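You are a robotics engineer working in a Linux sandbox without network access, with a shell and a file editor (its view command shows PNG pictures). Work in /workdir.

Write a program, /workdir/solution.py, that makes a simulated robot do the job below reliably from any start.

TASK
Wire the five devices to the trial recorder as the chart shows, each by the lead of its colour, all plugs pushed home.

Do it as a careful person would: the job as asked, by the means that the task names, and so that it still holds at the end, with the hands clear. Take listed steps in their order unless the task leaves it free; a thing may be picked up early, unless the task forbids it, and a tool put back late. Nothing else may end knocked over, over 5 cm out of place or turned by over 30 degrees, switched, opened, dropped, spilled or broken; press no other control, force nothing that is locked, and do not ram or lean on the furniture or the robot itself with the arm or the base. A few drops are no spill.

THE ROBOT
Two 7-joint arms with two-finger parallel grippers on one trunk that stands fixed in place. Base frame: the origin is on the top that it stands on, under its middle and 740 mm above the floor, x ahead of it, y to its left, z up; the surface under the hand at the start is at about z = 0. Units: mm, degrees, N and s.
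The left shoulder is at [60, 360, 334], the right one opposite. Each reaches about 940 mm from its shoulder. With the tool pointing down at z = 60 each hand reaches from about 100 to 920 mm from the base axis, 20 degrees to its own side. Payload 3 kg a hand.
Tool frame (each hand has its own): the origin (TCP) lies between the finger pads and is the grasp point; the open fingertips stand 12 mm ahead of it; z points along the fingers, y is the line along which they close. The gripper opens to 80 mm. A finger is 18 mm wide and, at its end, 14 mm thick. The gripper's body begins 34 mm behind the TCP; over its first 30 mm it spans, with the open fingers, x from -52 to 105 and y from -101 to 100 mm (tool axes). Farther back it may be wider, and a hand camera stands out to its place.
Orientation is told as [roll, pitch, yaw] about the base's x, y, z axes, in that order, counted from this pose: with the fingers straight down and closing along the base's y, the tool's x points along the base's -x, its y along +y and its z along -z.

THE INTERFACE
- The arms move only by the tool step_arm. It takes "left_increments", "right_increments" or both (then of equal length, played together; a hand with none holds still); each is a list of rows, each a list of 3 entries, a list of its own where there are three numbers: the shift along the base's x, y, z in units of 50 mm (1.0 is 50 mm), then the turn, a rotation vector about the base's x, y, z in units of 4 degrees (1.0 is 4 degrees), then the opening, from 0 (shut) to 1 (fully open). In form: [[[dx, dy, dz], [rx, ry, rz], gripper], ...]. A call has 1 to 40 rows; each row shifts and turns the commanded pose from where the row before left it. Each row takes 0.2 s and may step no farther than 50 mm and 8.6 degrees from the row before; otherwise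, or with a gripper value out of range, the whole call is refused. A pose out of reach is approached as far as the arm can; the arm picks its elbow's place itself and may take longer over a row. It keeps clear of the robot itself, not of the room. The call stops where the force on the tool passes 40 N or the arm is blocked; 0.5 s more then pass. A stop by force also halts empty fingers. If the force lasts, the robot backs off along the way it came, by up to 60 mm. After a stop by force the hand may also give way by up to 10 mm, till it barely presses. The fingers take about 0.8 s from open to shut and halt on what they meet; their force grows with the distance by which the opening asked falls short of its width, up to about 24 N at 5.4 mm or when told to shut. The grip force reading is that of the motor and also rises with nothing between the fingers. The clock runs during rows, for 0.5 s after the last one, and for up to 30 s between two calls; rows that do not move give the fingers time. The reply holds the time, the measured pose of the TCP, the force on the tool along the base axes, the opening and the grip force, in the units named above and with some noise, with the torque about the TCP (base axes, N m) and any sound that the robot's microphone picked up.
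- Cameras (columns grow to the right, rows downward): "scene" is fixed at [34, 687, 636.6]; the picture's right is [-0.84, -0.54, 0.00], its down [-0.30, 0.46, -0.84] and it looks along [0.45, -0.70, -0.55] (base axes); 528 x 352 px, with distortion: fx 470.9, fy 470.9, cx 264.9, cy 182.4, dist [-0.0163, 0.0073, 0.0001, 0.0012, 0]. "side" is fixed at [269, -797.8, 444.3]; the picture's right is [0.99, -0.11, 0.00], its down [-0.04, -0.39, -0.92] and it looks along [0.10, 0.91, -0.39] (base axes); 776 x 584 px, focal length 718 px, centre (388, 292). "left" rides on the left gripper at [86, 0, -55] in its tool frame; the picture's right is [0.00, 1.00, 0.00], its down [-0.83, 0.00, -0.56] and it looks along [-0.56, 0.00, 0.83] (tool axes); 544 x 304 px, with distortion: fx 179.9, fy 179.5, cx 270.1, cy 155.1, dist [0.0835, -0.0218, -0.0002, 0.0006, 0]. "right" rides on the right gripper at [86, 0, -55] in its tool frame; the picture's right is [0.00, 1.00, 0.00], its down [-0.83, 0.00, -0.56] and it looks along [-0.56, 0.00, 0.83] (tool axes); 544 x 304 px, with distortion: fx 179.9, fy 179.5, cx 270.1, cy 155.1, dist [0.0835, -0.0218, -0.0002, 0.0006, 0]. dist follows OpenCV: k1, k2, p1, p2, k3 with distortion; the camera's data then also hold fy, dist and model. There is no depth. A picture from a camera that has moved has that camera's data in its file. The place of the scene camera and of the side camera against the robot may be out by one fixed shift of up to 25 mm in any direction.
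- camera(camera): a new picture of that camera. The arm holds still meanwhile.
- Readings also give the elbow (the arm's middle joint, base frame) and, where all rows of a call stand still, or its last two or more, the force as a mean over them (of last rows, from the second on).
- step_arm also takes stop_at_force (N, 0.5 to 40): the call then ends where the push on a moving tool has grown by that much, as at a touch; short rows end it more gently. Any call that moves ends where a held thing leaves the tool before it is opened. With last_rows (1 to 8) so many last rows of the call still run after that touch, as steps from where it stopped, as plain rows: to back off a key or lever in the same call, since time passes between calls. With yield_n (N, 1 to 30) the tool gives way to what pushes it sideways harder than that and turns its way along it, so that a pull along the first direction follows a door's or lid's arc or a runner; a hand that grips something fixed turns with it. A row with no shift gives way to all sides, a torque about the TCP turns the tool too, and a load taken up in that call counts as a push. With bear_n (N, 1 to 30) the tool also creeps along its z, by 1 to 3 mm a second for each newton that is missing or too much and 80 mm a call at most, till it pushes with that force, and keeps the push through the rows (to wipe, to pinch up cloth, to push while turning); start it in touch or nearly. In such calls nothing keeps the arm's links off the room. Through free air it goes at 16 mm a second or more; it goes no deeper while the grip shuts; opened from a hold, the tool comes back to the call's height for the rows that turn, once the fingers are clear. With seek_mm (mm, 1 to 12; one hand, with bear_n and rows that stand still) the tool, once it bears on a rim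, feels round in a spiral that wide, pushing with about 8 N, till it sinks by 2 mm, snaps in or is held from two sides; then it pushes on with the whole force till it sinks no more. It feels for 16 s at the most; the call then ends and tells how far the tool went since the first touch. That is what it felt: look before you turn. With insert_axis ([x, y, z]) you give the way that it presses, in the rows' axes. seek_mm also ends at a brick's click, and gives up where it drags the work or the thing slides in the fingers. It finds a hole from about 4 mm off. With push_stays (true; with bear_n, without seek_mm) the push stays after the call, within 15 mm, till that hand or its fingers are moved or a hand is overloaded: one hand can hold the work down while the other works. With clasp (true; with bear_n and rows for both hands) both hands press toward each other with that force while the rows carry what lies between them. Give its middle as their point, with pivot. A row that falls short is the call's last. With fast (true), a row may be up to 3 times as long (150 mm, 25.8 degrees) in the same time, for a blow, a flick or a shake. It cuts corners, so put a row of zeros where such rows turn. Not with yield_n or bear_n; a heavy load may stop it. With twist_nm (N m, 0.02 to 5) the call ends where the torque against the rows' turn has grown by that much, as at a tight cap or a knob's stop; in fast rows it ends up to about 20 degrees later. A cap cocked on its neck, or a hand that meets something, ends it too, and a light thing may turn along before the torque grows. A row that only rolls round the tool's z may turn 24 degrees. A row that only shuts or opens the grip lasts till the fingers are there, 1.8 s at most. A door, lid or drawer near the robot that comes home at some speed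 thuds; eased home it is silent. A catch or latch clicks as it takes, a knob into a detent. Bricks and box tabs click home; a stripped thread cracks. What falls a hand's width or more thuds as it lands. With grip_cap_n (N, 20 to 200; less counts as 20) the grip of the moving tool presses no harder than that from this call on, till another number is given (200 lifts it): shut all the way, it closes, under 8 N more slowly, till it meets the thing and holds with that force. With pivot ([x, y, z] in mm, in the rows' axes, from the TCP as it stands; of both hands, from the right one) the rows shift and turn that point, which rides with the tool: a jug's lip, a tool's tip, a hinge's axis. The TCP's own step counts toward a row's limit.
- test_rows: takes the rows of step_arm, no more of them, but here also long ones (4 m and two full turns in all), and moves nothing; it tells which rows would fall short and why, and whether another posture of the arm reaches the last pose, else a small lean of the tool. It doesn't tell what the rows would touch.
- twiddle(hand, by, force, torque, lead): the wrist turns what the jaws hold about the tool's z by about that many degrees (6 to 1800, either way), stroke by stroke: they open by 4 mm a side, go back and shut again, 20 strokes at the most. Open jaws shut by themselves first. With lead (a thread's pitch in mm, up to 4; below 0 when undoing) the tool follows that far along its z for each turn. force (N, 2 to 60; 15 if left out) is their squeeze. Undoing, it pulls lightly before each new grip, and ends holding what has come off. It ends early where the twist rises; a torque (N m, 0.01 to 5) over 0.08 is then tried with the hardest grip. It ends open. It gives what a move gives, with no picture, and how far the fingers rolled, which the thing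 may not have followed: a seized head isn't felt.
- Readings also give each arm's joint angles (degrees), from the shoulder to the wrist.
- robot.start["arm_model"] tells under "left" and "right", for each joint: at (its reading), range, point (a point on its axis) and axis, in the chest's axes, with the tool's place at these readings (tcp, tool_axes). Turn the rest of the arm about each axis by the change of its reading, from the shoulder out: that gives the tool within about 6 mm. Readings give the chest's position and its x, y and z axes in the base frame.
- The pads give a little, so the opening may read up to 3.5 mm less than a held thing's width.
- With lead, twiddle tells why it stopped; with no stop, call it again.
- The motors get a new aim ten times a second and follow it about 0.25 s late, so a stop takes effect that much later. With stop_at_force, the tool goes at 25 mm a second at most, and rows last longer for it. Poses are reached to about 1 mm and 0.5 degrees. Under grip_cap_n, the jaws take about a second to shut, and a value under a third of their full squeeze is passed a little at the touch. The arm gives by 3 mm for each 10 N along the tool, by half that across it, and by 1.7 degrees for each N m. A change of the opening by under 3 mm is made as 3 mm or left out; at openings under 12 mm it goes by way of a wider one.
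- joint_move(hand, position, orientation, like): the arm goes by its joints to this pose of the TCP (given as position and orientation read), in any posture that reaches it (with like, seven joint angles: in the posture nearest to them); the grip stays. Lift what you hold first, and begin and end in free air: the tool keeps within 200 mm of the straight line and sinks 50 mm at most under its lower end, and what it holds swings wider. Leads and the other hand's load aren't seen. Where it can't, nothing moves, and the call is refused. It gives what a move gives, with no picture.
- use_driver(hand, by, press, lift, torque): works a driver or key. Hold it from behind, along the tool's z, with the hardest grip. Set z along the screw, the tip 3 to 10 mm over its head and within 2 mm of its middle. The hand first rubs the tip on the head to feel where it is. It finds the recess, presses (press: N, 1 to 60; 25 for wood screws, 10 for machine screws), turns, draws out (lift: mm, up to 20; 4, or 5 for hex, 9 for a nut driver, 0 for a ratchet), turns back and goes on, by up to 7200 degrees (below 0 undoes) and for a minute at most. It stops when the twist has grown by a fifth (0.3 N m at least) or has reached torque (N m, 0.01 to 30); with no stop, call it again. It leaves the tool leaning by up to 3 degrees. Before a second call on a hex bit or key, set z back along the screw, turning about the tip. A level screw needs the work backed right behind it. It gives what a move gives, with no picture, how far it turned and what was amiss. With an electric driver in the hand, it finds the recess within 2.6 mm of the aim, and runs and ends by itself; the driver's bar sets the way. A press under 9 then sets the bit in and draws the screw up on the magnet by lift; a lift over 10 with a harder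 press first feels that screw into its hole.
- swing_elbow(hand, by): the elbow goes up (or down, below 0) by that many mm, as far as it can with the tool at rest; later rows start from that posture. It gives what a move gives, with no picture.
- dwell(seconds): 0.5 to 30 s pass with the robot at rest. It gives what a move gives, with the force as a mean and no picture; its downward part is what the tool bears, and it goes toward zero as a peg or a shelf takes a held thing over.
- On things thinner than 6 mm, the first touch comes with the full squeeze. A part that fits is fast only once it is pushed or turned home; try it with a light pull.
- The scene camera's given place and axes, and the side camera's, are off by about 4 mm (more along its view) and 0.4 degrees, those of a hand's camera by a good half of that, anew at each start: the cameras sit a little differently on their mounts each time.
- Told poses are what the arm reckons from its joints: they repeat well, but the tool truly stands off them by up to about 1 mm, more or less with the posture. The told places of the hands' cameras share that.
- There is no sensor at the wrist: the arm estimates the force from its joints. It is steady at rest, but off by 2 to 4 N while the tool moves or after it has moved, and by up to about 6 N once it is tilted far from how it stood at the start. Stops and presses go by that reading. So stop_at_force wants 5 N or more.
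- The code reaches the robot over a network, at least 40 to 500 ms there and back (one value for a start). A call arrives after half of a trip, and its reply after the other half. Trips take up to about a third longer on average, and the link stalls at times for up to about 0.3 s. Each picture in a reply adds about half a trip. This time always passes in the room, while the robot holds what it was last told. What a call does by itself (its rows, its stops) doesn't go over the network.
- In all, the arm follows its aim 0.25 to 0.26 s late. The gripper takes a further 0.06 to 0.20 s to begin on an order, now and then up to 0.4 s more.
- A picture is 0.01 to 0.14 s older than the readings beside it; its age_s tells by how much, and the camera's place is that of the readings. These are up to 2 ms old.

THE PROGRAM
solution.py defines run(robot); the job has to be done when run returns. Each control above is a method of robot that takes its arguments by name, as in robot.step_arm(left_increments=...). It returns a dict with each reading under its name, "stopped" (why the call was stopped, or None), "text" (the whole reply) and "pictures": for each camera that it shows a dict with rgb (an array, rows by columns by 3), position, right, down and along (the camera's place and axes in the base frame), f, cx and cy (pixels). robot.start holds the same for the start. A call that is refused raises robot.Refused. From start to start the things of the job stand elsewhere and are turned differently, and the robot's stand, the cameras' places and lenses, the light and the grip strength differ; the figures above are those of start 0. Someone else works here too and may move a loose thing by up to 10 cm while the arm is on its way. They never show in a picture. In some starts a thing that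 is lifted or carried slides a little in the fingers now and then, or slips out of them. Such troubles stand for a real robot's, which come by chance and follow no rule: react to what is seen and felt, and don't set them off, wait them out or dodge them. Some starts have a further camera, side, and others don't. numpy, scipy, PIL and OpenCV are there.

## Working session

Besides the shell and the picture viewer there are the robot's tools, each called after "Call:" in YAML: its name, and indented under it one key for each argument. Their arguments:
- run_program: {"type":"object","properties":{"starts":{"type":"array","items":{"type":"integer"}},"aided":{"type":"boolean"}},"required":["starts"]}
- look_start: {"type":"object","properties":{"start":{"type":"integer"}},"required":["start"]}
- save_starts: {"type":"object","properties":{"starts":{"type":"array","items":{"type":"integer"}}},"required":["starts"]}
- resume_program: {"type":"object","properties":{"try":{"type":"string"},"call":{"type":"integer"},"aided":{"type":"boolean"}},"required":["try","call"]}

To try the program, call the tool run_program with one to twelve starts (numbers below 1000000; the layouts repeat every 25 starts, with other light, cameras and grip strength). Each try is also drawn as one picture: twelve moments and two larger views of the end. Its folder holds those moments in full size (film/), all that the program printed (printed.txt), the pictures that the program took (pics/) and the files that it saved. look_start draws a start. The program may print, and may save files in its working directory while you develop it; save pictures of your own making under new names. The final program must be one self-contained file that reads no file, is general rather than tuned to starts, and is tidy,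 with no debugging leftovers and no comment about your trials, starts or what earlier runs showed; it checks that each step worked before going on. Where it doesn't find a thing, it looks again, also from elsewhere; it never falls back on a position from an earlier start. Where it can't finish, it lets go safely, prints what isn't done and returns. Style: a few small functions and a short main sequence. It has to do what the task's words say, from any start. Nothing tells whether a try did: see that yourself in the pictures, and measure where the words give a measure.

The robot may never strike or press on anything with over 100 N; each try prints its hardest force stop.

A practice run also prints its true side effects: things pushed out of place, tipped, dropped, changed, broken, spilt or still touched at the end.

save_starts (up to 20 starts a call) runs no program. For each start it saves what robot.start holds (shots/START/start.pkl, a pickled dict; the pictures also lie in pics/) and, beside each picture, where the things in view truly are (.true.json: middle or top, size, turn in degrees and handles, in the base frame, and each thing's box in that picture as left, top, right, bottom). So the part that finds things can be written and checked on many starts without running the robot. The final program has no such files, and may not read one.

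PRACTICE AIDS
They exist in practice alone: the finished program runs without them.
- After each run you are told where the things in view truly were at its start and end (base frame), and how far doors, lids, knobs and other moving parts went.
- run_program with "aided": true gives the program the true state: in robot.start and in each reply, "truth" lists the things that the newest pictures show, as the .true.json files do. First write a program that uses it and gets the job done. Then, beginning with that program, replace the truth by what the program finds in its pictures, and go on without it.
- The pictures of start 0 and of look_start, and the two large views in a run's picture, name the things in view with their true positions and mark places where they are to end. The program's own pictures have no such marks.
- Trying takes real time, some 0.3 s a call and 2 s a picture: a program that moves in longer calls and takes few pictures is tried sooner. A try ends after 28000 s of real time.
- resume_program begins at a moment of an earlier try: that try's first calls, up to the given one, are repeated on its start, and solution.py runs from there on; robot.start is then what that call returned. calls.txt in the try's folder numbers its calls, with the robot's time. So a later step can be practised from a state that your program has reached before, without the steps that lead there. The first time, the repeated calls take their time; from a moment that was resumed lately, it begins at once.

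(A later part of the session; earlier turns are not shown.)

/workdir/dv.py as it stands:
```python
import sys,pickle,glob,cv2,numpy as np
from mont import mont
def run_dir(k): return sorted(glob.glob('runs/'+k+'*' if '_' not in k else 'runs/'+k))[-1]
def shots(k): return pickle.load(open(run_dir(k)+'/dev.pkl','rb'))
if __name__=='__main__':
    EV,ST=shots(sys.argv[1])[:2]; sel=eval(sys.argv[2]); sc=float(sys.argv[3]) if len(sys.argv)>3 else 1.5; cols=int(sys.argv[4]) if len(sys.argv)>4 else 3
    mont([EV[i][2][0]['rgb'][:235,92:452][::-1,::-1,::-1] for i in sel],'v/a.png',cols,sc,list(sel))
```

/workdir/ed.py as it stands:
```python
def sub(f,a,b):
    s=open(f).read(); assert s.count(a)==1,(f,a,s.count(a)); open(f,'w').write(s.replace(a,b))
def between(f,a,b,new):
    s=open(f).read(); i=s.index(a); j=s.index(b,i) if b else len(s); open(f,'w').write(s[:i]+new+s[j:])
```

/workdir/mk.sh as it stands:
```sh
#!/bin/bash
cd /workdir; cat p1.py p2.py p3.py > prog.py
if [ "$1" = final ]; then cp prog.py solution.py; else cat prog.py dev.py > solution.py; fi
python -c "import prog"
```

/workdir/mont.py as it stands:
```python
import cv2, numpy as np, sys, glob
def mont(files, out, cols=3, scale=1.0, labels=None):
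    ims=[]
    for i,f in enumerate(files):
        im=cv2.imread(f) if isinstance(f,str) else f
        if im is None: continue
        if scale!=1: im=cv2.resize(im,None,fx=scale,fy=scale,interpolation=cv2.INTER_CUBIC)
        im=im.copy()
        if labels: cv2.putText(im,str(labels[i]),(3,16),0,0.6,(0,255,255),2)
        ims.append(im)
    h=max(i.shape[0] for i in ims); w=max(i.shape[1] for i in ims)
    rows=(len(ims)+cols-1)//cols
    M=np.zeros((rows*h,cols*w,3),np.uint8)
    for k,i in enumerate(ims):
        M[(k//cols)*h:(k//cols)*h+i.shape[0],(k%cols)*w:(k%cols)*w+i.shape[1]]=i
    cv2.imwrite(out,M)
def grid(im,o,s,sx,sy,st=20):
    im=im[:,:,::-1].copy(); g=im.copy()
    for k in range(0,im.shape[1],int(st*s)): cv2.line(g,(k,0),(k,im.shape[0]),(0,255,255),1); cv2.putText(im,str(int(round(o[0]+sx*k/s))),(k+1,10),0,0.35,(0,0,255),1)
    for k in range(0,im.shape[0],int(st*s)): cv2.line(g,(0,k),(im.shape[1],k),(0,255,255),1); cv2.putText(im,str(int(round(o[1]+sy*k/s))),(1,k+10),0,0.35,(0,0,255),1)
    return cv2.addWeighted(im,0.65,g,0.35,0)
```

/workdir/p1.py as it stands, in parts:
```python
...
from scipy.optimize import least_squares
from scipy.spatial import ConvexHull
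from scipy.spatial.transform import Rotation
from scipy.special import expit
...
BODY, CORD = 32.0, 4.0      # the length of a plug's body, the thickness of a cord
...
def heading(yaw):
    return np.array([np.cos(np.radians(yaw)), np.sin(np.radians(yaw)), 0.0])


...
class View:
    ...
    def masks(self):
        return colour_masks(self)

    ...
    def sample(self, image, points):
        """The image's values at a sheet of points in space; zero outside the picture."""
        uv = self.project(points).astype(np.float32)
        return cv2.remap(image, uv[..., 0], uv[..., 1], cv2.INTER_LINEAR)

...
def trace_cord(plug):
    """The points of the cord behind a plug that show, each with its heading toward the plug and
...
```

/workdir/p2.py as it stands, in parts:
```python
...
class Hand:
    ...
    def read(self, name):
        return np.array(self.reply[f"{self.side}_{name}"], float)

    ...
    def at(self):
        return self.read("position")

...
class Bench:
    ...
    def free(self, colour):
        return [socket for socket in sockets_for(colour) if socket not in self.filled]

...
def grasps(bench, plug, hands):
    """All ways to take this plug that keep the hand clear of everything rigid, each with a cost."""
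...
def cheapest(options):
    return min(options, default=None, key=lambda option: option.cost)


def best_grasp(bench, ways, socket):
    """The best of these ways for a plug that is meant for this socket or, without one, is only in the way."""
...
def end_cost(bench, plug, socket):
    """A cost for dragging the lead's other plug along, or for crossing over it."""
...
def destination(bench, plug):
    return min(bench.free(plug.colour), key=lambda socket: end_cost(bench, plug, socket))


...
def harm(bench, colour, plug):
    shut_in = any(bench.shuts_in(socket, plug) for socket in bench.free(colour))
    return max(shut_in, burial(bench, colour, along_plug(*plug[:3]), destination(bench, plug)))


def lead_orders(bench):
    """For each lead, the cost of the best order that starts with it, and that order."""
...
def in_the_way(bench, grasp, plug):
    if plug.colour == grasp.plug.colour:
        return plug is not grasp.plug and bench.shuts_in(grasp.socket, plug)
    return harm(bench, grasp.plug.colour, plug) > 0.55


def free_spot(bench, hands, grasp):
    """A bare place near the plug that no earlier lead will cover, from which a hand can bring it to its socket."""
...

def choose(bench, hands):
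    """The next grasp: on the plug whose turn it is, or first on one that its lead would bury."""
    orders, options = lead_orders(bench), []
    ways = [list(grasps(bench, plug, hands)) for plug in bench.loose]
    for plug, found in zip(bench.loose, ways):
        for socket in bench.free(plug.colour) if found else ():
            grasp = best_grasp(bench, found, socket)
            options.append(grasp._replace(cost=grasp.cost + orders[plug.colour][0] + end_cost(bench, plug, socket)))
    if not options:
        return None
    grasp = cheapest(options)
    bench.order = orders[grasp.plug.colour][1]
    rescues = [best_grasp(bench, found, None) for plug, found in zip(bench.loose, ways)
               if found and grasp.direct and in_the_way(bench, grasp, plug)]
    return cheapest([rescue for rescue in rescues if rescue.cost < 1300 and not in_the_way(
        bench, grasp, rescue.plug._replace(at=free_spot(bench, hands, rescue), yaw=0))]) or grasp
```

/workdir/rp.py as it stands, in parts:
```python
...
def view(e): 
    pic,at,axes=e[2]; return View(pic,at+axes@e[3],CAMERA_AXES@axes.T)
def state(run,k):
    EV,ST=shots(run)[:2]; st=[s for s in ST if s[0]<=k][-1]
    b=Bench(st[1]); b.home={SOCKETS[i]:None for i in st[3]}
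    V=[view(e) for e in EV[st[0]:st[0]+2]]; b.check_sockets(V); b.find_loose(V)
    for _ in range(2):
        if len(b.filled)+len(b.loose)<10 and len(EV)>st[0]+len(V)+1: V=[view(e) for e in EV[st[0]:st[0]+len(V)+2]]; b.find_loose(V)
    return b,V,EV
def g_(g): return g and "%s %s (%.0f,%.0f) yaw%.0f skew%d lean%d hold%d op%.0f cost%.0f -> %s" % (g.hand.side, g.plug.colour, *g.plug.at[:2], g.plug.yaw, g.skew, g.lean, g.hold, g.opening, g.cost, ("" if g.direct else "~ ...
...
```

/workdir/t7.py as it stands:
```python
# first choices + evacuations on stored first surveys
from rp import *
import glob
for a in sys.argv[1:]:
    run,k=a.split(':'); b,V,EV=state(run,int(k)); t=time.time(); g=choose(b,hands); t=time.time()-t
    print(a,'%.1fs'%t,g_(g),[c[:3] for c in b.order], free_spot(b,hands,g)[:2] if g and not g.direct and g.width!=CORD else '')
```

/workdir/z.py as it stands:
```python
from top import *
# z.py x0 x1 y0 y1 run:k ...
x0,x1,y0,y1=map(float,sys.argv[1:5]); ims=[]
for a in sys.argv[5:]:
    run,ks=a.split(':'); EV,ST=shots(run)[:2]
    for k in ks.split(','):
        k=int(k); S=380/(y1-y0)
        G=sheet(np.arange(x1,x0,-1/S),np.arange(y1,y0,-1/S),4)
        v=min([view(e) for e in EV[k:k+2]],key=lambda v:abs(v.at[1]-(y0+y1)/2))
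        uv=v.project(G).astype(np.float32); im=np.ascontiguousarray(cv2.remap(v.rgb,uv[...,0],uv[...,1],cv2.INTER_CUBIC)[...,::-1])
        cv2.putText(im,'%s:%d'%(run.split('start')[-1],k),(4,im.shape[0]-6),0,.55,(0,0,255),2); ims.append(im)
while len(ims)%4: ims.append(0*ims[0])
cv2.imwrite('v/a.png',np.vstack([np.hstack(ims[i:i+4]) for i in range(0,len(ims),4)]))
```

```bash
cd /workdir && sed -n '/SURVEY pic41/,/SURVEY pic47/p' runs/048_start147/dev.txt | cut -c1-220; grep -h "short t" runs/048_*/dev.txt runs/039_*/dev.txt | awk '{split($3,a,/[(,)]/); if (a[4]<30) print $3,$4,$5,$6,$7,$8,$9,$10,$11,$12,$13,$14,$15,$16,$17,$18}' | sort | uniq | head -40
```

```text
SURVEY pic41 t652 home 8 filled 8 blu(422,222,-34) blu(421,438,19)
  out dHEA:1.5 dMIC:1.0 dSCR:0.5 dSTO:-1.5 rHEA:-0.5 rMIC:-0.5 rSCR:-0.5 rSTO:0.0
 plan left blue (421.1,438.1) yaw19 fit0.88 skew0 lean22 hold26 op30 c0 cost3484 -> devCAM
 aim pic43 left blue (421.9,437.2) yaw17 fit0.93 skew0 lean22 hold26 op30 c0 cost182 -> devCAM
   short t668 (409.3,433.2,44.0) rm can: row 4 (row 4: joint 6 at its end (1 is at the shoulder); short by 8.0 mm and 0.0 degrees)
   short t669 (410.5,433.8,40.7) rm can: row 1 (row 1: joint 6 at its end (1 is at the shoulder); short by 4.0 mm and 0.0 degrees)
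 take None 30.0
SURVEY pic44 t678 home 8 filled 8 blu(422,222,-35) blu(421,438,18)
  out dHEA:1.0 dMIC:1.0 dSCR:0.0 dSTO:-1.5 rHEA:-1.0 rMIC:-1.0 rSCR:-0.5 rSTO:0.5
 plan left blue (421.2,437.9) yaw18 fit0.88 skew0 lean22 hold26 op30 c0 cost3885 -> devCAM
 aim pic46 left blue (421.9,437.3) yaw16 fit0.93 skew0 lean22 hold26 op30 c0 cost482 -> devCAM
   short t692 (409.4,433.3,44.6) rm can: row 4 (row 4: joint 6 at its end (1 is at the shoulder); short by 8.0 mm and 0.0 degrees)
   short t694 (409.8,433.6,40.9) rm can: row 1 (row 1: joint 6 at its end (1 is at the shoulder); short by 4.0 mm and 0.0 degrees)
 take None 30.4
SURVEY pic47 t703 home 8 filled 8 blu(423,222,-34) blu(422,438,19)
(252.1,-256.7,17.7) rm can: row 7 (row 7: the arm would meet the robot's body; short by
(252.2,-257.6,17.8) rm can: row 1 (row 1: the arm would meet the robot's body; short by
(473.7,308.9,27.5) rm can: row 2 (row 2: joint 6 at its end (1 is at the
```

```bash
cd /workdir && ls runs/048_start147; grep -n -E " 66[5-9]\.|670\." runs/048_start147/calls.txt | cut -c1-300; sed -n '/SURVEY pic50/,/SURVEY pic53/p' runs/048_start147/dev.txt | cut -c1-220; sed -n '/SURVEY pic277/,/SURVEY pic280/p' runs/048_start181/dev.txt | cut -c1-220; grep -h "short t" runs/048_*/dev.txt runs/039_*/dev.txt runs/030_*/dev.txt | grep "joint 6" | awk '{print $3}' | sort | uniq -c | sort -rn | head -50 | tr '\n' ' '
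```

```text
calls.txt
dev.pkl
dev.txt
film
film.png
pics
printed.txt
solution.py
254:254 665.0 s camera
255:255 667.6 s step_arm
256:256 668.6 s step_arm
257:257 669.9 s step_arm
SURVEY pic50 t747 home 8 filled 8 blu(422,223,-40) blu(419,473,28)
  out dHEA:1.0 dMIC:1.0 dSCR:0.0 dSTO:-2.0 rHEA:-1.0 rMIC:-1.0 rSCR:-0.5 rSTO:-0.5
 plan left blue (419.5,472.8) yaw28 fit0.88 skew0 lean22 hold26 op30 c1 cost3746 -> devCAM
 aim pic52 left blue (420.3,472.4) yaw26 fit0.93 skew0 lean22 hold26 op30 c1 cost126 -> devCAM
   short t762 (408.5,466.6,42.7) rm can: row 4 (row 4: joint 6 at its end (1 is at the shoulder); short by 6.0 mm and 0.0 degrees)
   short t764 (409.2,466.9,34.1) rm can: row 2 (row 2: joint 6 at its end (1 is at the shoulder); short by 3.0 mm and 0.0 degrees)
 take None 30.0
SURVEY pic53 t773 home 8 filled 8 blu(422,224,-41) blu(420,473,28)
SURVEY pic277 t3343 home 8 filled 8 bla(501,-65,50) bla(344,-450,-73)
  out dCAM:0.0 dHEA:-0.5 dMIC:0.5 dSTO:-4.0 rCAM:-0.5 rHEA:-1.5 rMIC:-1.5 rSTO:1.0
 plan right black (343.8,-449.5) yaw-73 fit0.79 skew0 lean10 hold16 op34 c0 cost6456 -> devSCREEN
 aim pic279 right black (343.9,-443.7) yaw-74 fit0.93 skew0 lean10 hold16 op34 c0 cost175 -> devSCREEN
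   short t3354 (343.9,-442.4,62.4) arm can: row 3 (row 3: the arm would meet the robot's body; short by 8.0 mm and 0.0 degrees)
   short t3355 (343.9,-442.4,62.4) arm can: row 1 (row 1: the arm would meet the robot's body; short by 8.0 mm and 0.0 degrees)
   short t3357 (342.7,-442.5,63.3) arm can: row 1 (row 1: the arm would meet the robot's body; short by 23.0 mm and 0.0 degrees)
 take None 33.9
SURVEY pic280 t3363 home 8 filled 8 bla(500,-65,49) bla(344,-449,-73)
      1 (473.7,308.9,27.5)       1 (462.6,355.1,95.9)       1 (461.3,354.1,96.8)       1 (439.8,-264.4,67.8)       1 (432.2,-263.6,75.7)       1 (410.5,433.8,40.7)       1 (409.8,433.6,40.9)       1 (409.4,433.3,44.6)       1 (409.3,433.2,44.0)       1 (409.2,466.9,34.1)       1 (408.7,466.9,36.9)       1 (408.5,466.6,42.7)       1 (408.2,466.7,41.3)       1 (400.8,342.4,297.7)       1 (400.7,342.3,295.6)       1 (400.6,341.8,243.7)       1 (399.6,340.6,111.1)       1 (301.5,-174.8,79.6)       1 (282.8,-173.8,81.5)       1 (282.1,-172.8,80.7) 
```

```bash
cd /workdir && mkdir -p old48 && cp p1.py p2.py p3.py old48/ && cat ed.py && python - <<'EOF'
from ed import *
s=open('p1.py').read()
s=s.replace("from scipy.spatial import ConvexHull\n","from scipy.spatial import ConvexHull, distance_matrix\n")
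s=s.rstrip('\n')+'''


def rides_on(upper, lower):
    """Whether the first plug's cord lies across the second one's so near to them that it would be dragged along."""
    lines, shown = [], []
    for plug in (upper, lower):
        points = [plug.at - BODY / 2 * heading(plug.yaw), plug.at - 26 * heading(plug.yaw)]
        points += [at for at, _, distance in trace_cord(plug) if distance < 140]
        lines.append(np.linspace(points[:-1], points[1:], 10, axis=1).reshape(-1, 3))
    apart = distance_matrix(*(line[:, :2] for line in lines))
    for plug, line, gaps in zip((upper, lower), lines, (apart.min(1), apart.min(0))):
        shown.append(plug.view.sample(plug.view.masks[plug.colour], line[None])[0, gaps < 2.5].min(initial=1))
    return shown[0] > shown[1] + 0.2


'''
open('p1.py','w').write(s.rstrip('\n')+'\n')
s=open('p2.py').read()
s=s.replace("""    if plug.colour == grasp.plug.colour:
        return plug is not grasp.plug""","""    if plug.colour == grasp.plug.colour or rides_on(grasp.plug, plug):
        return plug is not grasp.plug""")
s=s.replace('''    """The next grasp: on the plug whose turn it is, or first on one that its lead would bury."""''','''    """The next grasp: on the plug whose turn it is, or first on one that it would drag along or that its lead would bury."""''')
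s=s.replace("""    grasp = cheapest(options)
    bench.order""","""    grasp = cheapest(options)
    grasp = cheapest([way for way in options if way.cost < grasp.cost + 2500 and rides_on(way.plug, grasp.plug)]) or grasp
    bench.order""")
open('p2.py','w').write(s)
EOF
./mk.sh; python t7.py 048_start143:8 048_start143:11 048_start143:14 048_start168:14 048_start193:14 039_start118:14 039_start118:17 048_start156:25 048_start156:30 048_start156:35 048_start156:40 048_start181:30 048_start181:33 048_start131:26 048_start131:29 039_start106:35 030_start83:29 030_start83:41 039_start114:35
```

```text
def sub(f,a,b):
    s=open(f).read(); assert s.count(a)==1,(f,a,s.count(a)); open(f,'w').write(s.replace(a,b))
def between(f,a,b,new):
    s=open(f).read(); i=s.index(a); j=s.index(b,i) if b else len(s); open(f,'w').write(s[:i]+new+s[j:])
048_start143:8 4.3s right black (420,-148) yaw29 skew0 lean10 hold16 op34 cost4270 -> recSCREEN back0 ['bla', 'ora', 'gre', 'blu', 'red'] 
048_start143:11 4.2s right black (421,-149) yaw35 skew0 lean10 hold16 op27 cost4083 -> recSCREEN back0 ['bla', 'ora', 'gre', 'blu', 'red'] 
048_start143:14 3.8s right red (435,-234) yaw-27 skew0 lean10 hold21 op21 cost4373 -> recSTOP back0 ['red', 'bla', 'ora', 'gre', 'blu'] 
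048_start168:14 3.8s right red (432,-234) yaw-26 skew0 lean10 hold21 op21 cost4344 -> recSTOP back0 ['red', 'bla', 'ora', 'gre', 'blu'] 
048_start193:14 3.8s right black (458,-193) yaw9 skew0 lean10 hold16 op27 cost2450 -> devSCREEN back8 ['bla', 'ora', 'gre', 'blu', 'red'] 
039_start118:14 3.4s right black (453,-194) yaw3 skew28 lean27 hold16 op50 cost2664 -> devSCREEN back0 ['bla', 'ora', 'gre', 'blu', 'red'] 
039_start118:17 3.4s right red (406,-207) yaw-41 skew0 lean10 hold16 op28 cost4145 -> recSTOP back0 ['red', 'bla', 'ora', 'gre', 'blu'] 
048_start156:25 1.3s right black (362,-106) yaw23 skew0 lean10 hold16 op34 cost3343 -> recSCREEN back0 ['bla', 'gre', 'red'] 
048_start156:30 1.5s left red (344,-198) yaw-77 skew0 lean10 hold16 op28 cost539 -> ~aside back0 ['bla', 'gre', 'red'] [ 426. -212.]
048_start156:35 1.4s right black (490,-149) yaw-2 skew0 lean6 hold54 op17 cost2097 -> ~devSCREEN back47 ['bla', 'gre', 'red'] 
048_start156:40 1.7s right red (387,-198) yaw-56 skew0 lean10 hold16 op28 cost3195 -> recSTOP back0 ['red', 'bla', 'gre'] 
048_start181:30 2.2s right black (361,-107) yaw23 skew0 lean10 hold16 op34 cost3044 -> recSCREEN back0 ['bla', 'gre', 'red'] 
048_start181:33 1.7s right red (419,-205) yaw-46 skew0 lean16 hold16 op21 cost3600 -> recSTOP back0 ['red', 'bla', 'gre'] 
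048_start131:26 2.1s right black (362,-107) yaw23 skew0 lean10 hold16 op34 cost3044 -> recSCREEN back0 ['bla', 'gre', 'red'] 
048_start131:29 1.6s left red (300,-264) yaw-74 skew0 lean16 hold26 op28 cost3464 -> devSTOP back0 ['red', 'bla', 'gre'] 
039_start106:35 1.3s right black (415,-161) yaw-17 skew-12 lean27 hold26 op41 cost2397 -> devSCREEN back0 ['bla', 'gre', 'red'] 
030_start83:29 2.5s left orange (433,185) yaw27 skew0 lean16 hold26 op30 cost3194 -> devHEAT back0 ['ora', 'gre', 'blu', 'red'] 
030_start83:41 1.4s right orange (440,331) yaw50 skew0 lean6 hold164 op17 cost4951 -> ~devHEAT back130 ['ora', 'blu'] 
039_start114:35 2.4s right red (430,-322) yaw-32 skew0 lean10 hold16 op28 cost484 -> ~aside back0 ['bla', 'blu', 'red'] [ 422. -344.]
```

```bash
cd /workdir && cat > t10.py <<'EOF'
from rp import *
for a in sys.argv[1:]:
    run,k=a.split(':'); b,V,EV=state(run,int(k)); print(a)
    orders=lead_orders(b)
    for p in b.loose:
        if p.colour in('red','black'):
            w=list(grasps(b,p,hands))
            for s in b.free(p.colour):
                g=best_grasp(b,w,s)
                if g and end_cost(b,p,s)<900: print('   ',g_(g),'order%.0f end%.0f'%(orders[p.colour][0],end_cost(b,p,s)),'on',[(q.colour,q.at[:2].round()) for q in b.loose if rides_on(p,q)])
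EOF
python t10.py 048_start193:14 039_start118:14 039_start106:35 048_start131:29; python z.py 200 520 -400 -20 048_start193:14 039_start118:14 039_start106:35 048_start131:29
```

```text
048_start193:14
    left red (439,-230) yaw-29 skew50 lean6 hold204 op43 cost1617 -> ~recSTOP back130 order4206 end80 on [('black', array([ 458., -193.]))]
    left red (379,-309) yaw-33 skew0 lean16 hold21 op28 cost62 -> devSTOP back0 order4206 end865 on []
    right black (458,-193) yaw9 skew0 lean10 hold16 op27 cost44 -> devSCREEN back8 order2406 end0 on []
039_start118:14
    right red (442,-230) yaw-33 skew0 lean6 hold54 op13 cost1394 -> ~recSTOP back0 order4217 end80 on [('black', array([ 453., -194.]))]
    left red (379,-308) yaw-34 skew0 lean16 hold21 op28 cost62 -> devSTOP back0 order4217 end865 on []
    right black (453,-194) yaw3 skew28 lean27 hold16 op50 cost248 -> devSCREEN back0 order2417 end0 on []
039_start106:35
    right red (418,-190) yaw-40 skew25 lean6 hold94 op31 cost2098 -> ~recSTOP back110 order3148 end56 on [('black', array([ 415., -161.]))]
    left red (301,-262) yaw-74 skew0 lean16 hold21 op21 cost153 -> devSTOP back0 order3148 end240 on []
    right black (415,-161) yaw-17 skew-12 lean27 hold26 op41 cost897 -> devSCREEN back0 order1500 end0 on []
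048_start131:29
    left red (300,-264) yaw-74 skew0 lean16 hold26 op28 cost98 -> devSTOP back0 order3120 end246 on []
    right red (417,-191) yaw-40 skew-12 lean22 hold11 op28 cost1501 -> ~recSTOP back25 order3120 end57 on [('black', array([ 416., -161.]))]
    right black (416,-161) yaw-14 skew0 lean6 hold114 op17 cost2288 -> ~devSCREEN back103 order1500 end0 on []
```

View /workdir/v/a.png

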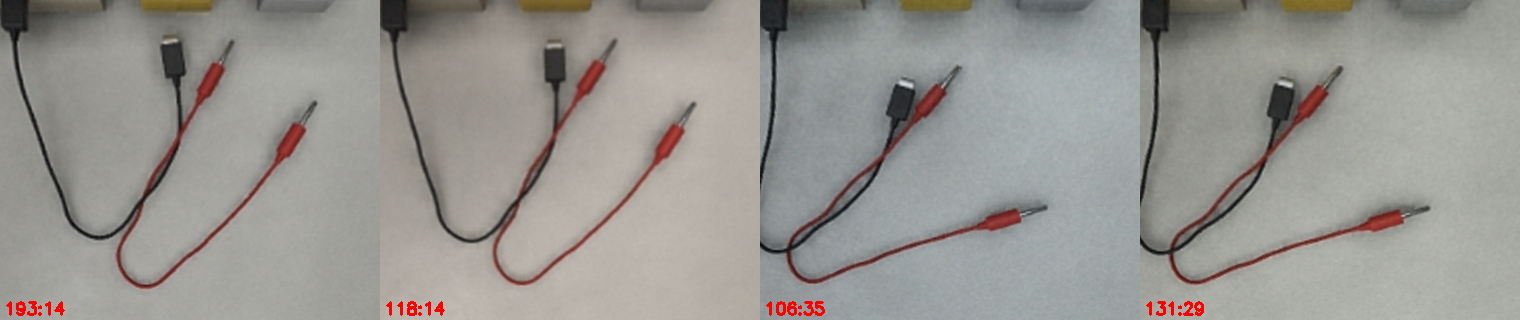

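```bash
cd /workdir && cp old48/p2.py p2.py && python - <<'EOF'
from ed import *
sub('p1.py','''    for plug in (upper, lower):
        points = [plug.at - BODY''','''    for plug, reach in ((upper, 130), (lower, 180)):
        points = [plug.at - BODY''')
sub('p1.py','if distance < 140]','if distance < reach]')
sub('p2.py','''    return harm(bench, grasp.plug.colour, plug) > 0.55
''','''    lead = [own for own in bench.loose if own.colour == grasp.plug.colour]
    return harm(bench, grasp.plug.colour, plug) > 0.55 and not any(rides_on(plug, own) for own in lead)
''')
between('p2.py','def choose(',None,'''def choose(bench, hands):
    """The next grasp: on the plug whose turn it is, or first on one that it would drag along or that its lead would bury."""
    orders, options = lead_orders(bench), []
    ways = [(plug, found) for plug in bench.loose if (found := list(grasps(bench, plug, hands)))]
    for plug, found in ways:
        for socket in bench.free(plug.colour):
            grasp = best_grasp(bench, found, socket)
            options.append(grasp._replace(cost=grasp.cost + orders[plug.colour][0] + end_cost(bench, plug, socket)))
    if not options:
        return None
    grasp = cheapest(options)
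    bench.order = orders[grasp.plug.colour][1]
    rider = cheapest([best_grasp(bench, found, destination(bench, plug)) for plug, found in ways if rides_on(plug, grasp.plug)])
    if rider and rider.cost < 1800:
        return rider
    rescues = [best_grasp(bench, found, None) for plug, found in ways if grasp.direct and in_the_way(bench, grasp, plug)]
    return cheapest([rescue for rescue in rescues if rescue.cost < 1300 and not in_the_way(
        bench, grasp, rescue.plug._replace(at=free_spot(bench, hands, rescue), yaw=0))]) or grasp
''')
EOF
./mk.sh; python t7.py 048_start143:8 048_start168:8 048_start193:8 039_start118:8 048_start143:14 048_start156:25 048_start156:30 048_start181:27 048_start131:23 039_start106:32
cat > t11.py <<'EOF'
# where do new and old choices differ?
import importlib.util,re,glob,multiprocessing as mp
from rp import *
src=''.join(open('old48/p%d.py'%i).read() for i in (1,2,3)); open('v/oldprog.py','w').write(src)
sys.path.insert(0,'v'); import oldprog
from dv import shots
def job(run):
    cv2.setNumThreads(1); out=[]
    for st in shots(run)[1]:
        if st[0]>40 or len(st[2])>8: continue
        b,V,EV=state(run,st[0])
        R=[(p,q) for p in b.loose for q in b.loose if rides_on(p,q)]
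        if not R: continue
        g=choose(b,hands); o=oldprog.choose(b,hands)
        if g_(g)[:22]!=g_(o)[:22] or g.direct!=o.direct: out.append('L%d %s:%d\n   old %s\n   new %s'%(int(run.split('start')[1])%25,run,st[0],g_(o),g_(g)))
    return out
if __name__=='__main__':
    runs={}
    for d in sorted(glob.glob('runs/028_*')+glob.glob('runs/030_*')+glob.glob('runs/039_*')+glob.glob('runs/048_*')): runs[int(d.split('start')[1])%25]=d[5:]
    with mp.Pool(2) as P: print('\n'.join(sum(P.map(job,[runs[k] for k in sorted(runs)],1),[])))
EOF
OMP_NUM_THREADS=1 OPENBLAS_NUM_THREADS=1 timeout 520 python t11.py
```

```text
048_start143:8 3.4s right black (420,-148) yaw29 skew0 lean10 hold16 op34 cost4270 -> recSCREEN back0 ['bla', 'ora', 'gre', 'blu', 'red'] 
048_start168:8 3.5s right black (420,-147) yaw30 skew0 lean10 hold16 op34 cost4278 -> recSCREEN back0 ['bla', 'ora', 'gre', 'blu', 'red'] 
048_start193:8 3.4s right black (419,-148) yaw30 skew0 lean10 hold16 op34 cost4272 -> recSCREEN back0 ['bla', 'ora', 'gre', 'blu', 'red'] 
039_start118:8 3.4s right black (419,-148) yaw30 skew0 lean10 hold16 op34 cost4273 -> recSCREEN back0 ['bla', 'ora', 'gre', 'blu', 'red'] 
048_start143:14 3.1s right red (435,-234) yaw-27 skew0 lean10 hold21 op21 cost88 -> recSTOP back0 ['bla', 'ora', 'gre', 'blu', 'red'] 
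048_start156:25 1.1s right black (362,-106) yaw23 skew0 lean10 hold16 op34 cost3343 -> recSCREEN back0 ['bla', 'gre', 'red'] 
048_start156:30 1.3s right red (344,-198) yaw-77 skew0 lean10 hold16 op28 cost54 -> recSTOP back0 ['bla', 'gre', 'red'] 
048_start181:27 1.7s right black (362,-107) yaw23 skew0 lean10 hold16 op34 cost3344 -> recSCREEN back0 ['bla', 'gre', 'red'] 
048_start131:23 1.7s right black (362,-107) yaw23 skew0 lean10 hold16 op34 cost3344 -> recSCREEN back0 ['bla', 'gre', 'red'] 
039_start106:32 1.2s right black (362,-106) yaw23 skew0 lean10 hold16 op34 cost3044 -> recSCREEN back0 ['bla', 'gre', 'red'] 
L3 030_start78:8
   old right blue (322,198) yaw17 skew0 lean10 hold11 op23 cost547 -> ~aside back0
   new left green (400,75) yaw-26 skew0 lean10 hold16 op28 cost3600 -> recMIC back0
L6 048_start181:27
   old left red (314,-211) yaw-10 skew0 lean10 hold11 op21 cost668 -> ~aside back0
   new right black (362,-107) yaw23 skew0 lean10 hold16 op34 cost3344 -> recSCREEN back0
L6 048_start181:33
   old right black (447,-160) yaw-11 skew0 lean10 hold16 op34 cost1819 -> devSCREEN back11
   new right red (419,-205) yaw-46 skew0 lean16 hold16 op21 cost234 -> recSTOP back0
L7 030_start82:26
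   old right red (447,-250) yaw-5 skew0 lean10 hold11 op21 cost529 -> ~aside back0
   new right black (429,-163) yaw15 skew0 lean10 hold16 op34 cost3279 -> recSCREEN back0
L8 030_start83:29
   old left green (396,135) yaw-22 skew0 lean10 hold16 op21 cost1633 -> devMIC back0
   new left orange (433,185) yaw27 skew0 lean16 hold26 op30 cost32 -> devHEAT back0
L18 048_start193:8
   old right red (399,-259) yaw-38 skew0 lean10 hold16 op28 cost487 -> ~aside back0
   new right black (419,-148) yaw30 skew0 lean10 hold16 op34 cost4272 -> recSCREEN back0
L18 048_start193:14
   old right black (458,-193) yaw9 skew0 lean10 hold16 op27 cost2450 -> devSCREEN back8
   new left red (439,-230) yaw-29 skew50 lean6 hold204 op43 cost1617 -> ~recSTOP back130
L20 039_start120:23
   old right black (488,-66) yaw43 skew-25 lean6 hold64 op31 cost2536 -> ~recSCREEN back0
   new right orange (398,-161) yaw-16 skew0 lean6 hold74 op17 cost1651 -> ~recHEAT back79
L20 039_start120:26
   old right orange (350,-145) yaw-19 skew0 lean10 hold11 op30 cost503 -> ~aside back0
   new right orange (350,-145) yaw-19 skew0 lean10 hold16 op30 cost26 -> recHEAT back0
```

```bash
cd /workdir && python top.py 2 030_start78:8 030_start82:26 039_start120:23 039_start120:26
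```

```text
(no output)
```

View /workdir/v/a.png

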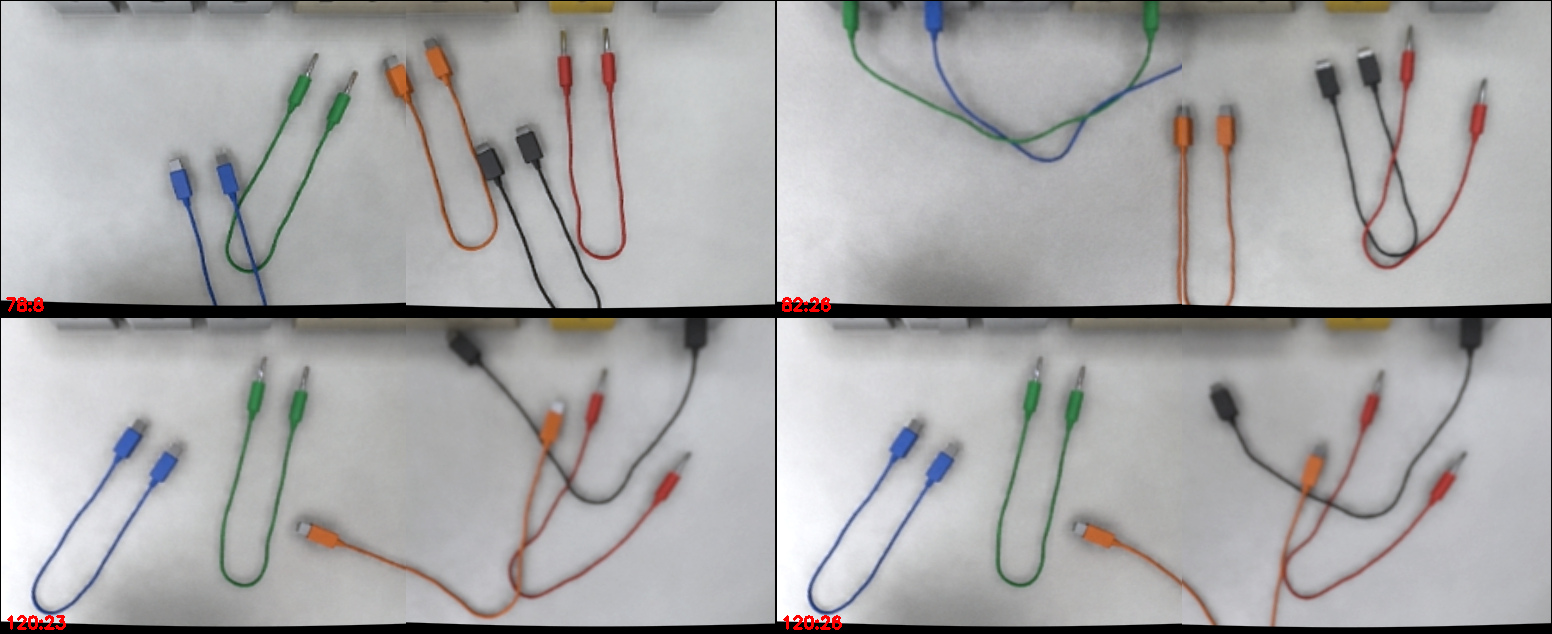

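```bash
cd /workdir && ./mk.sh
```

```text
(no output)
```

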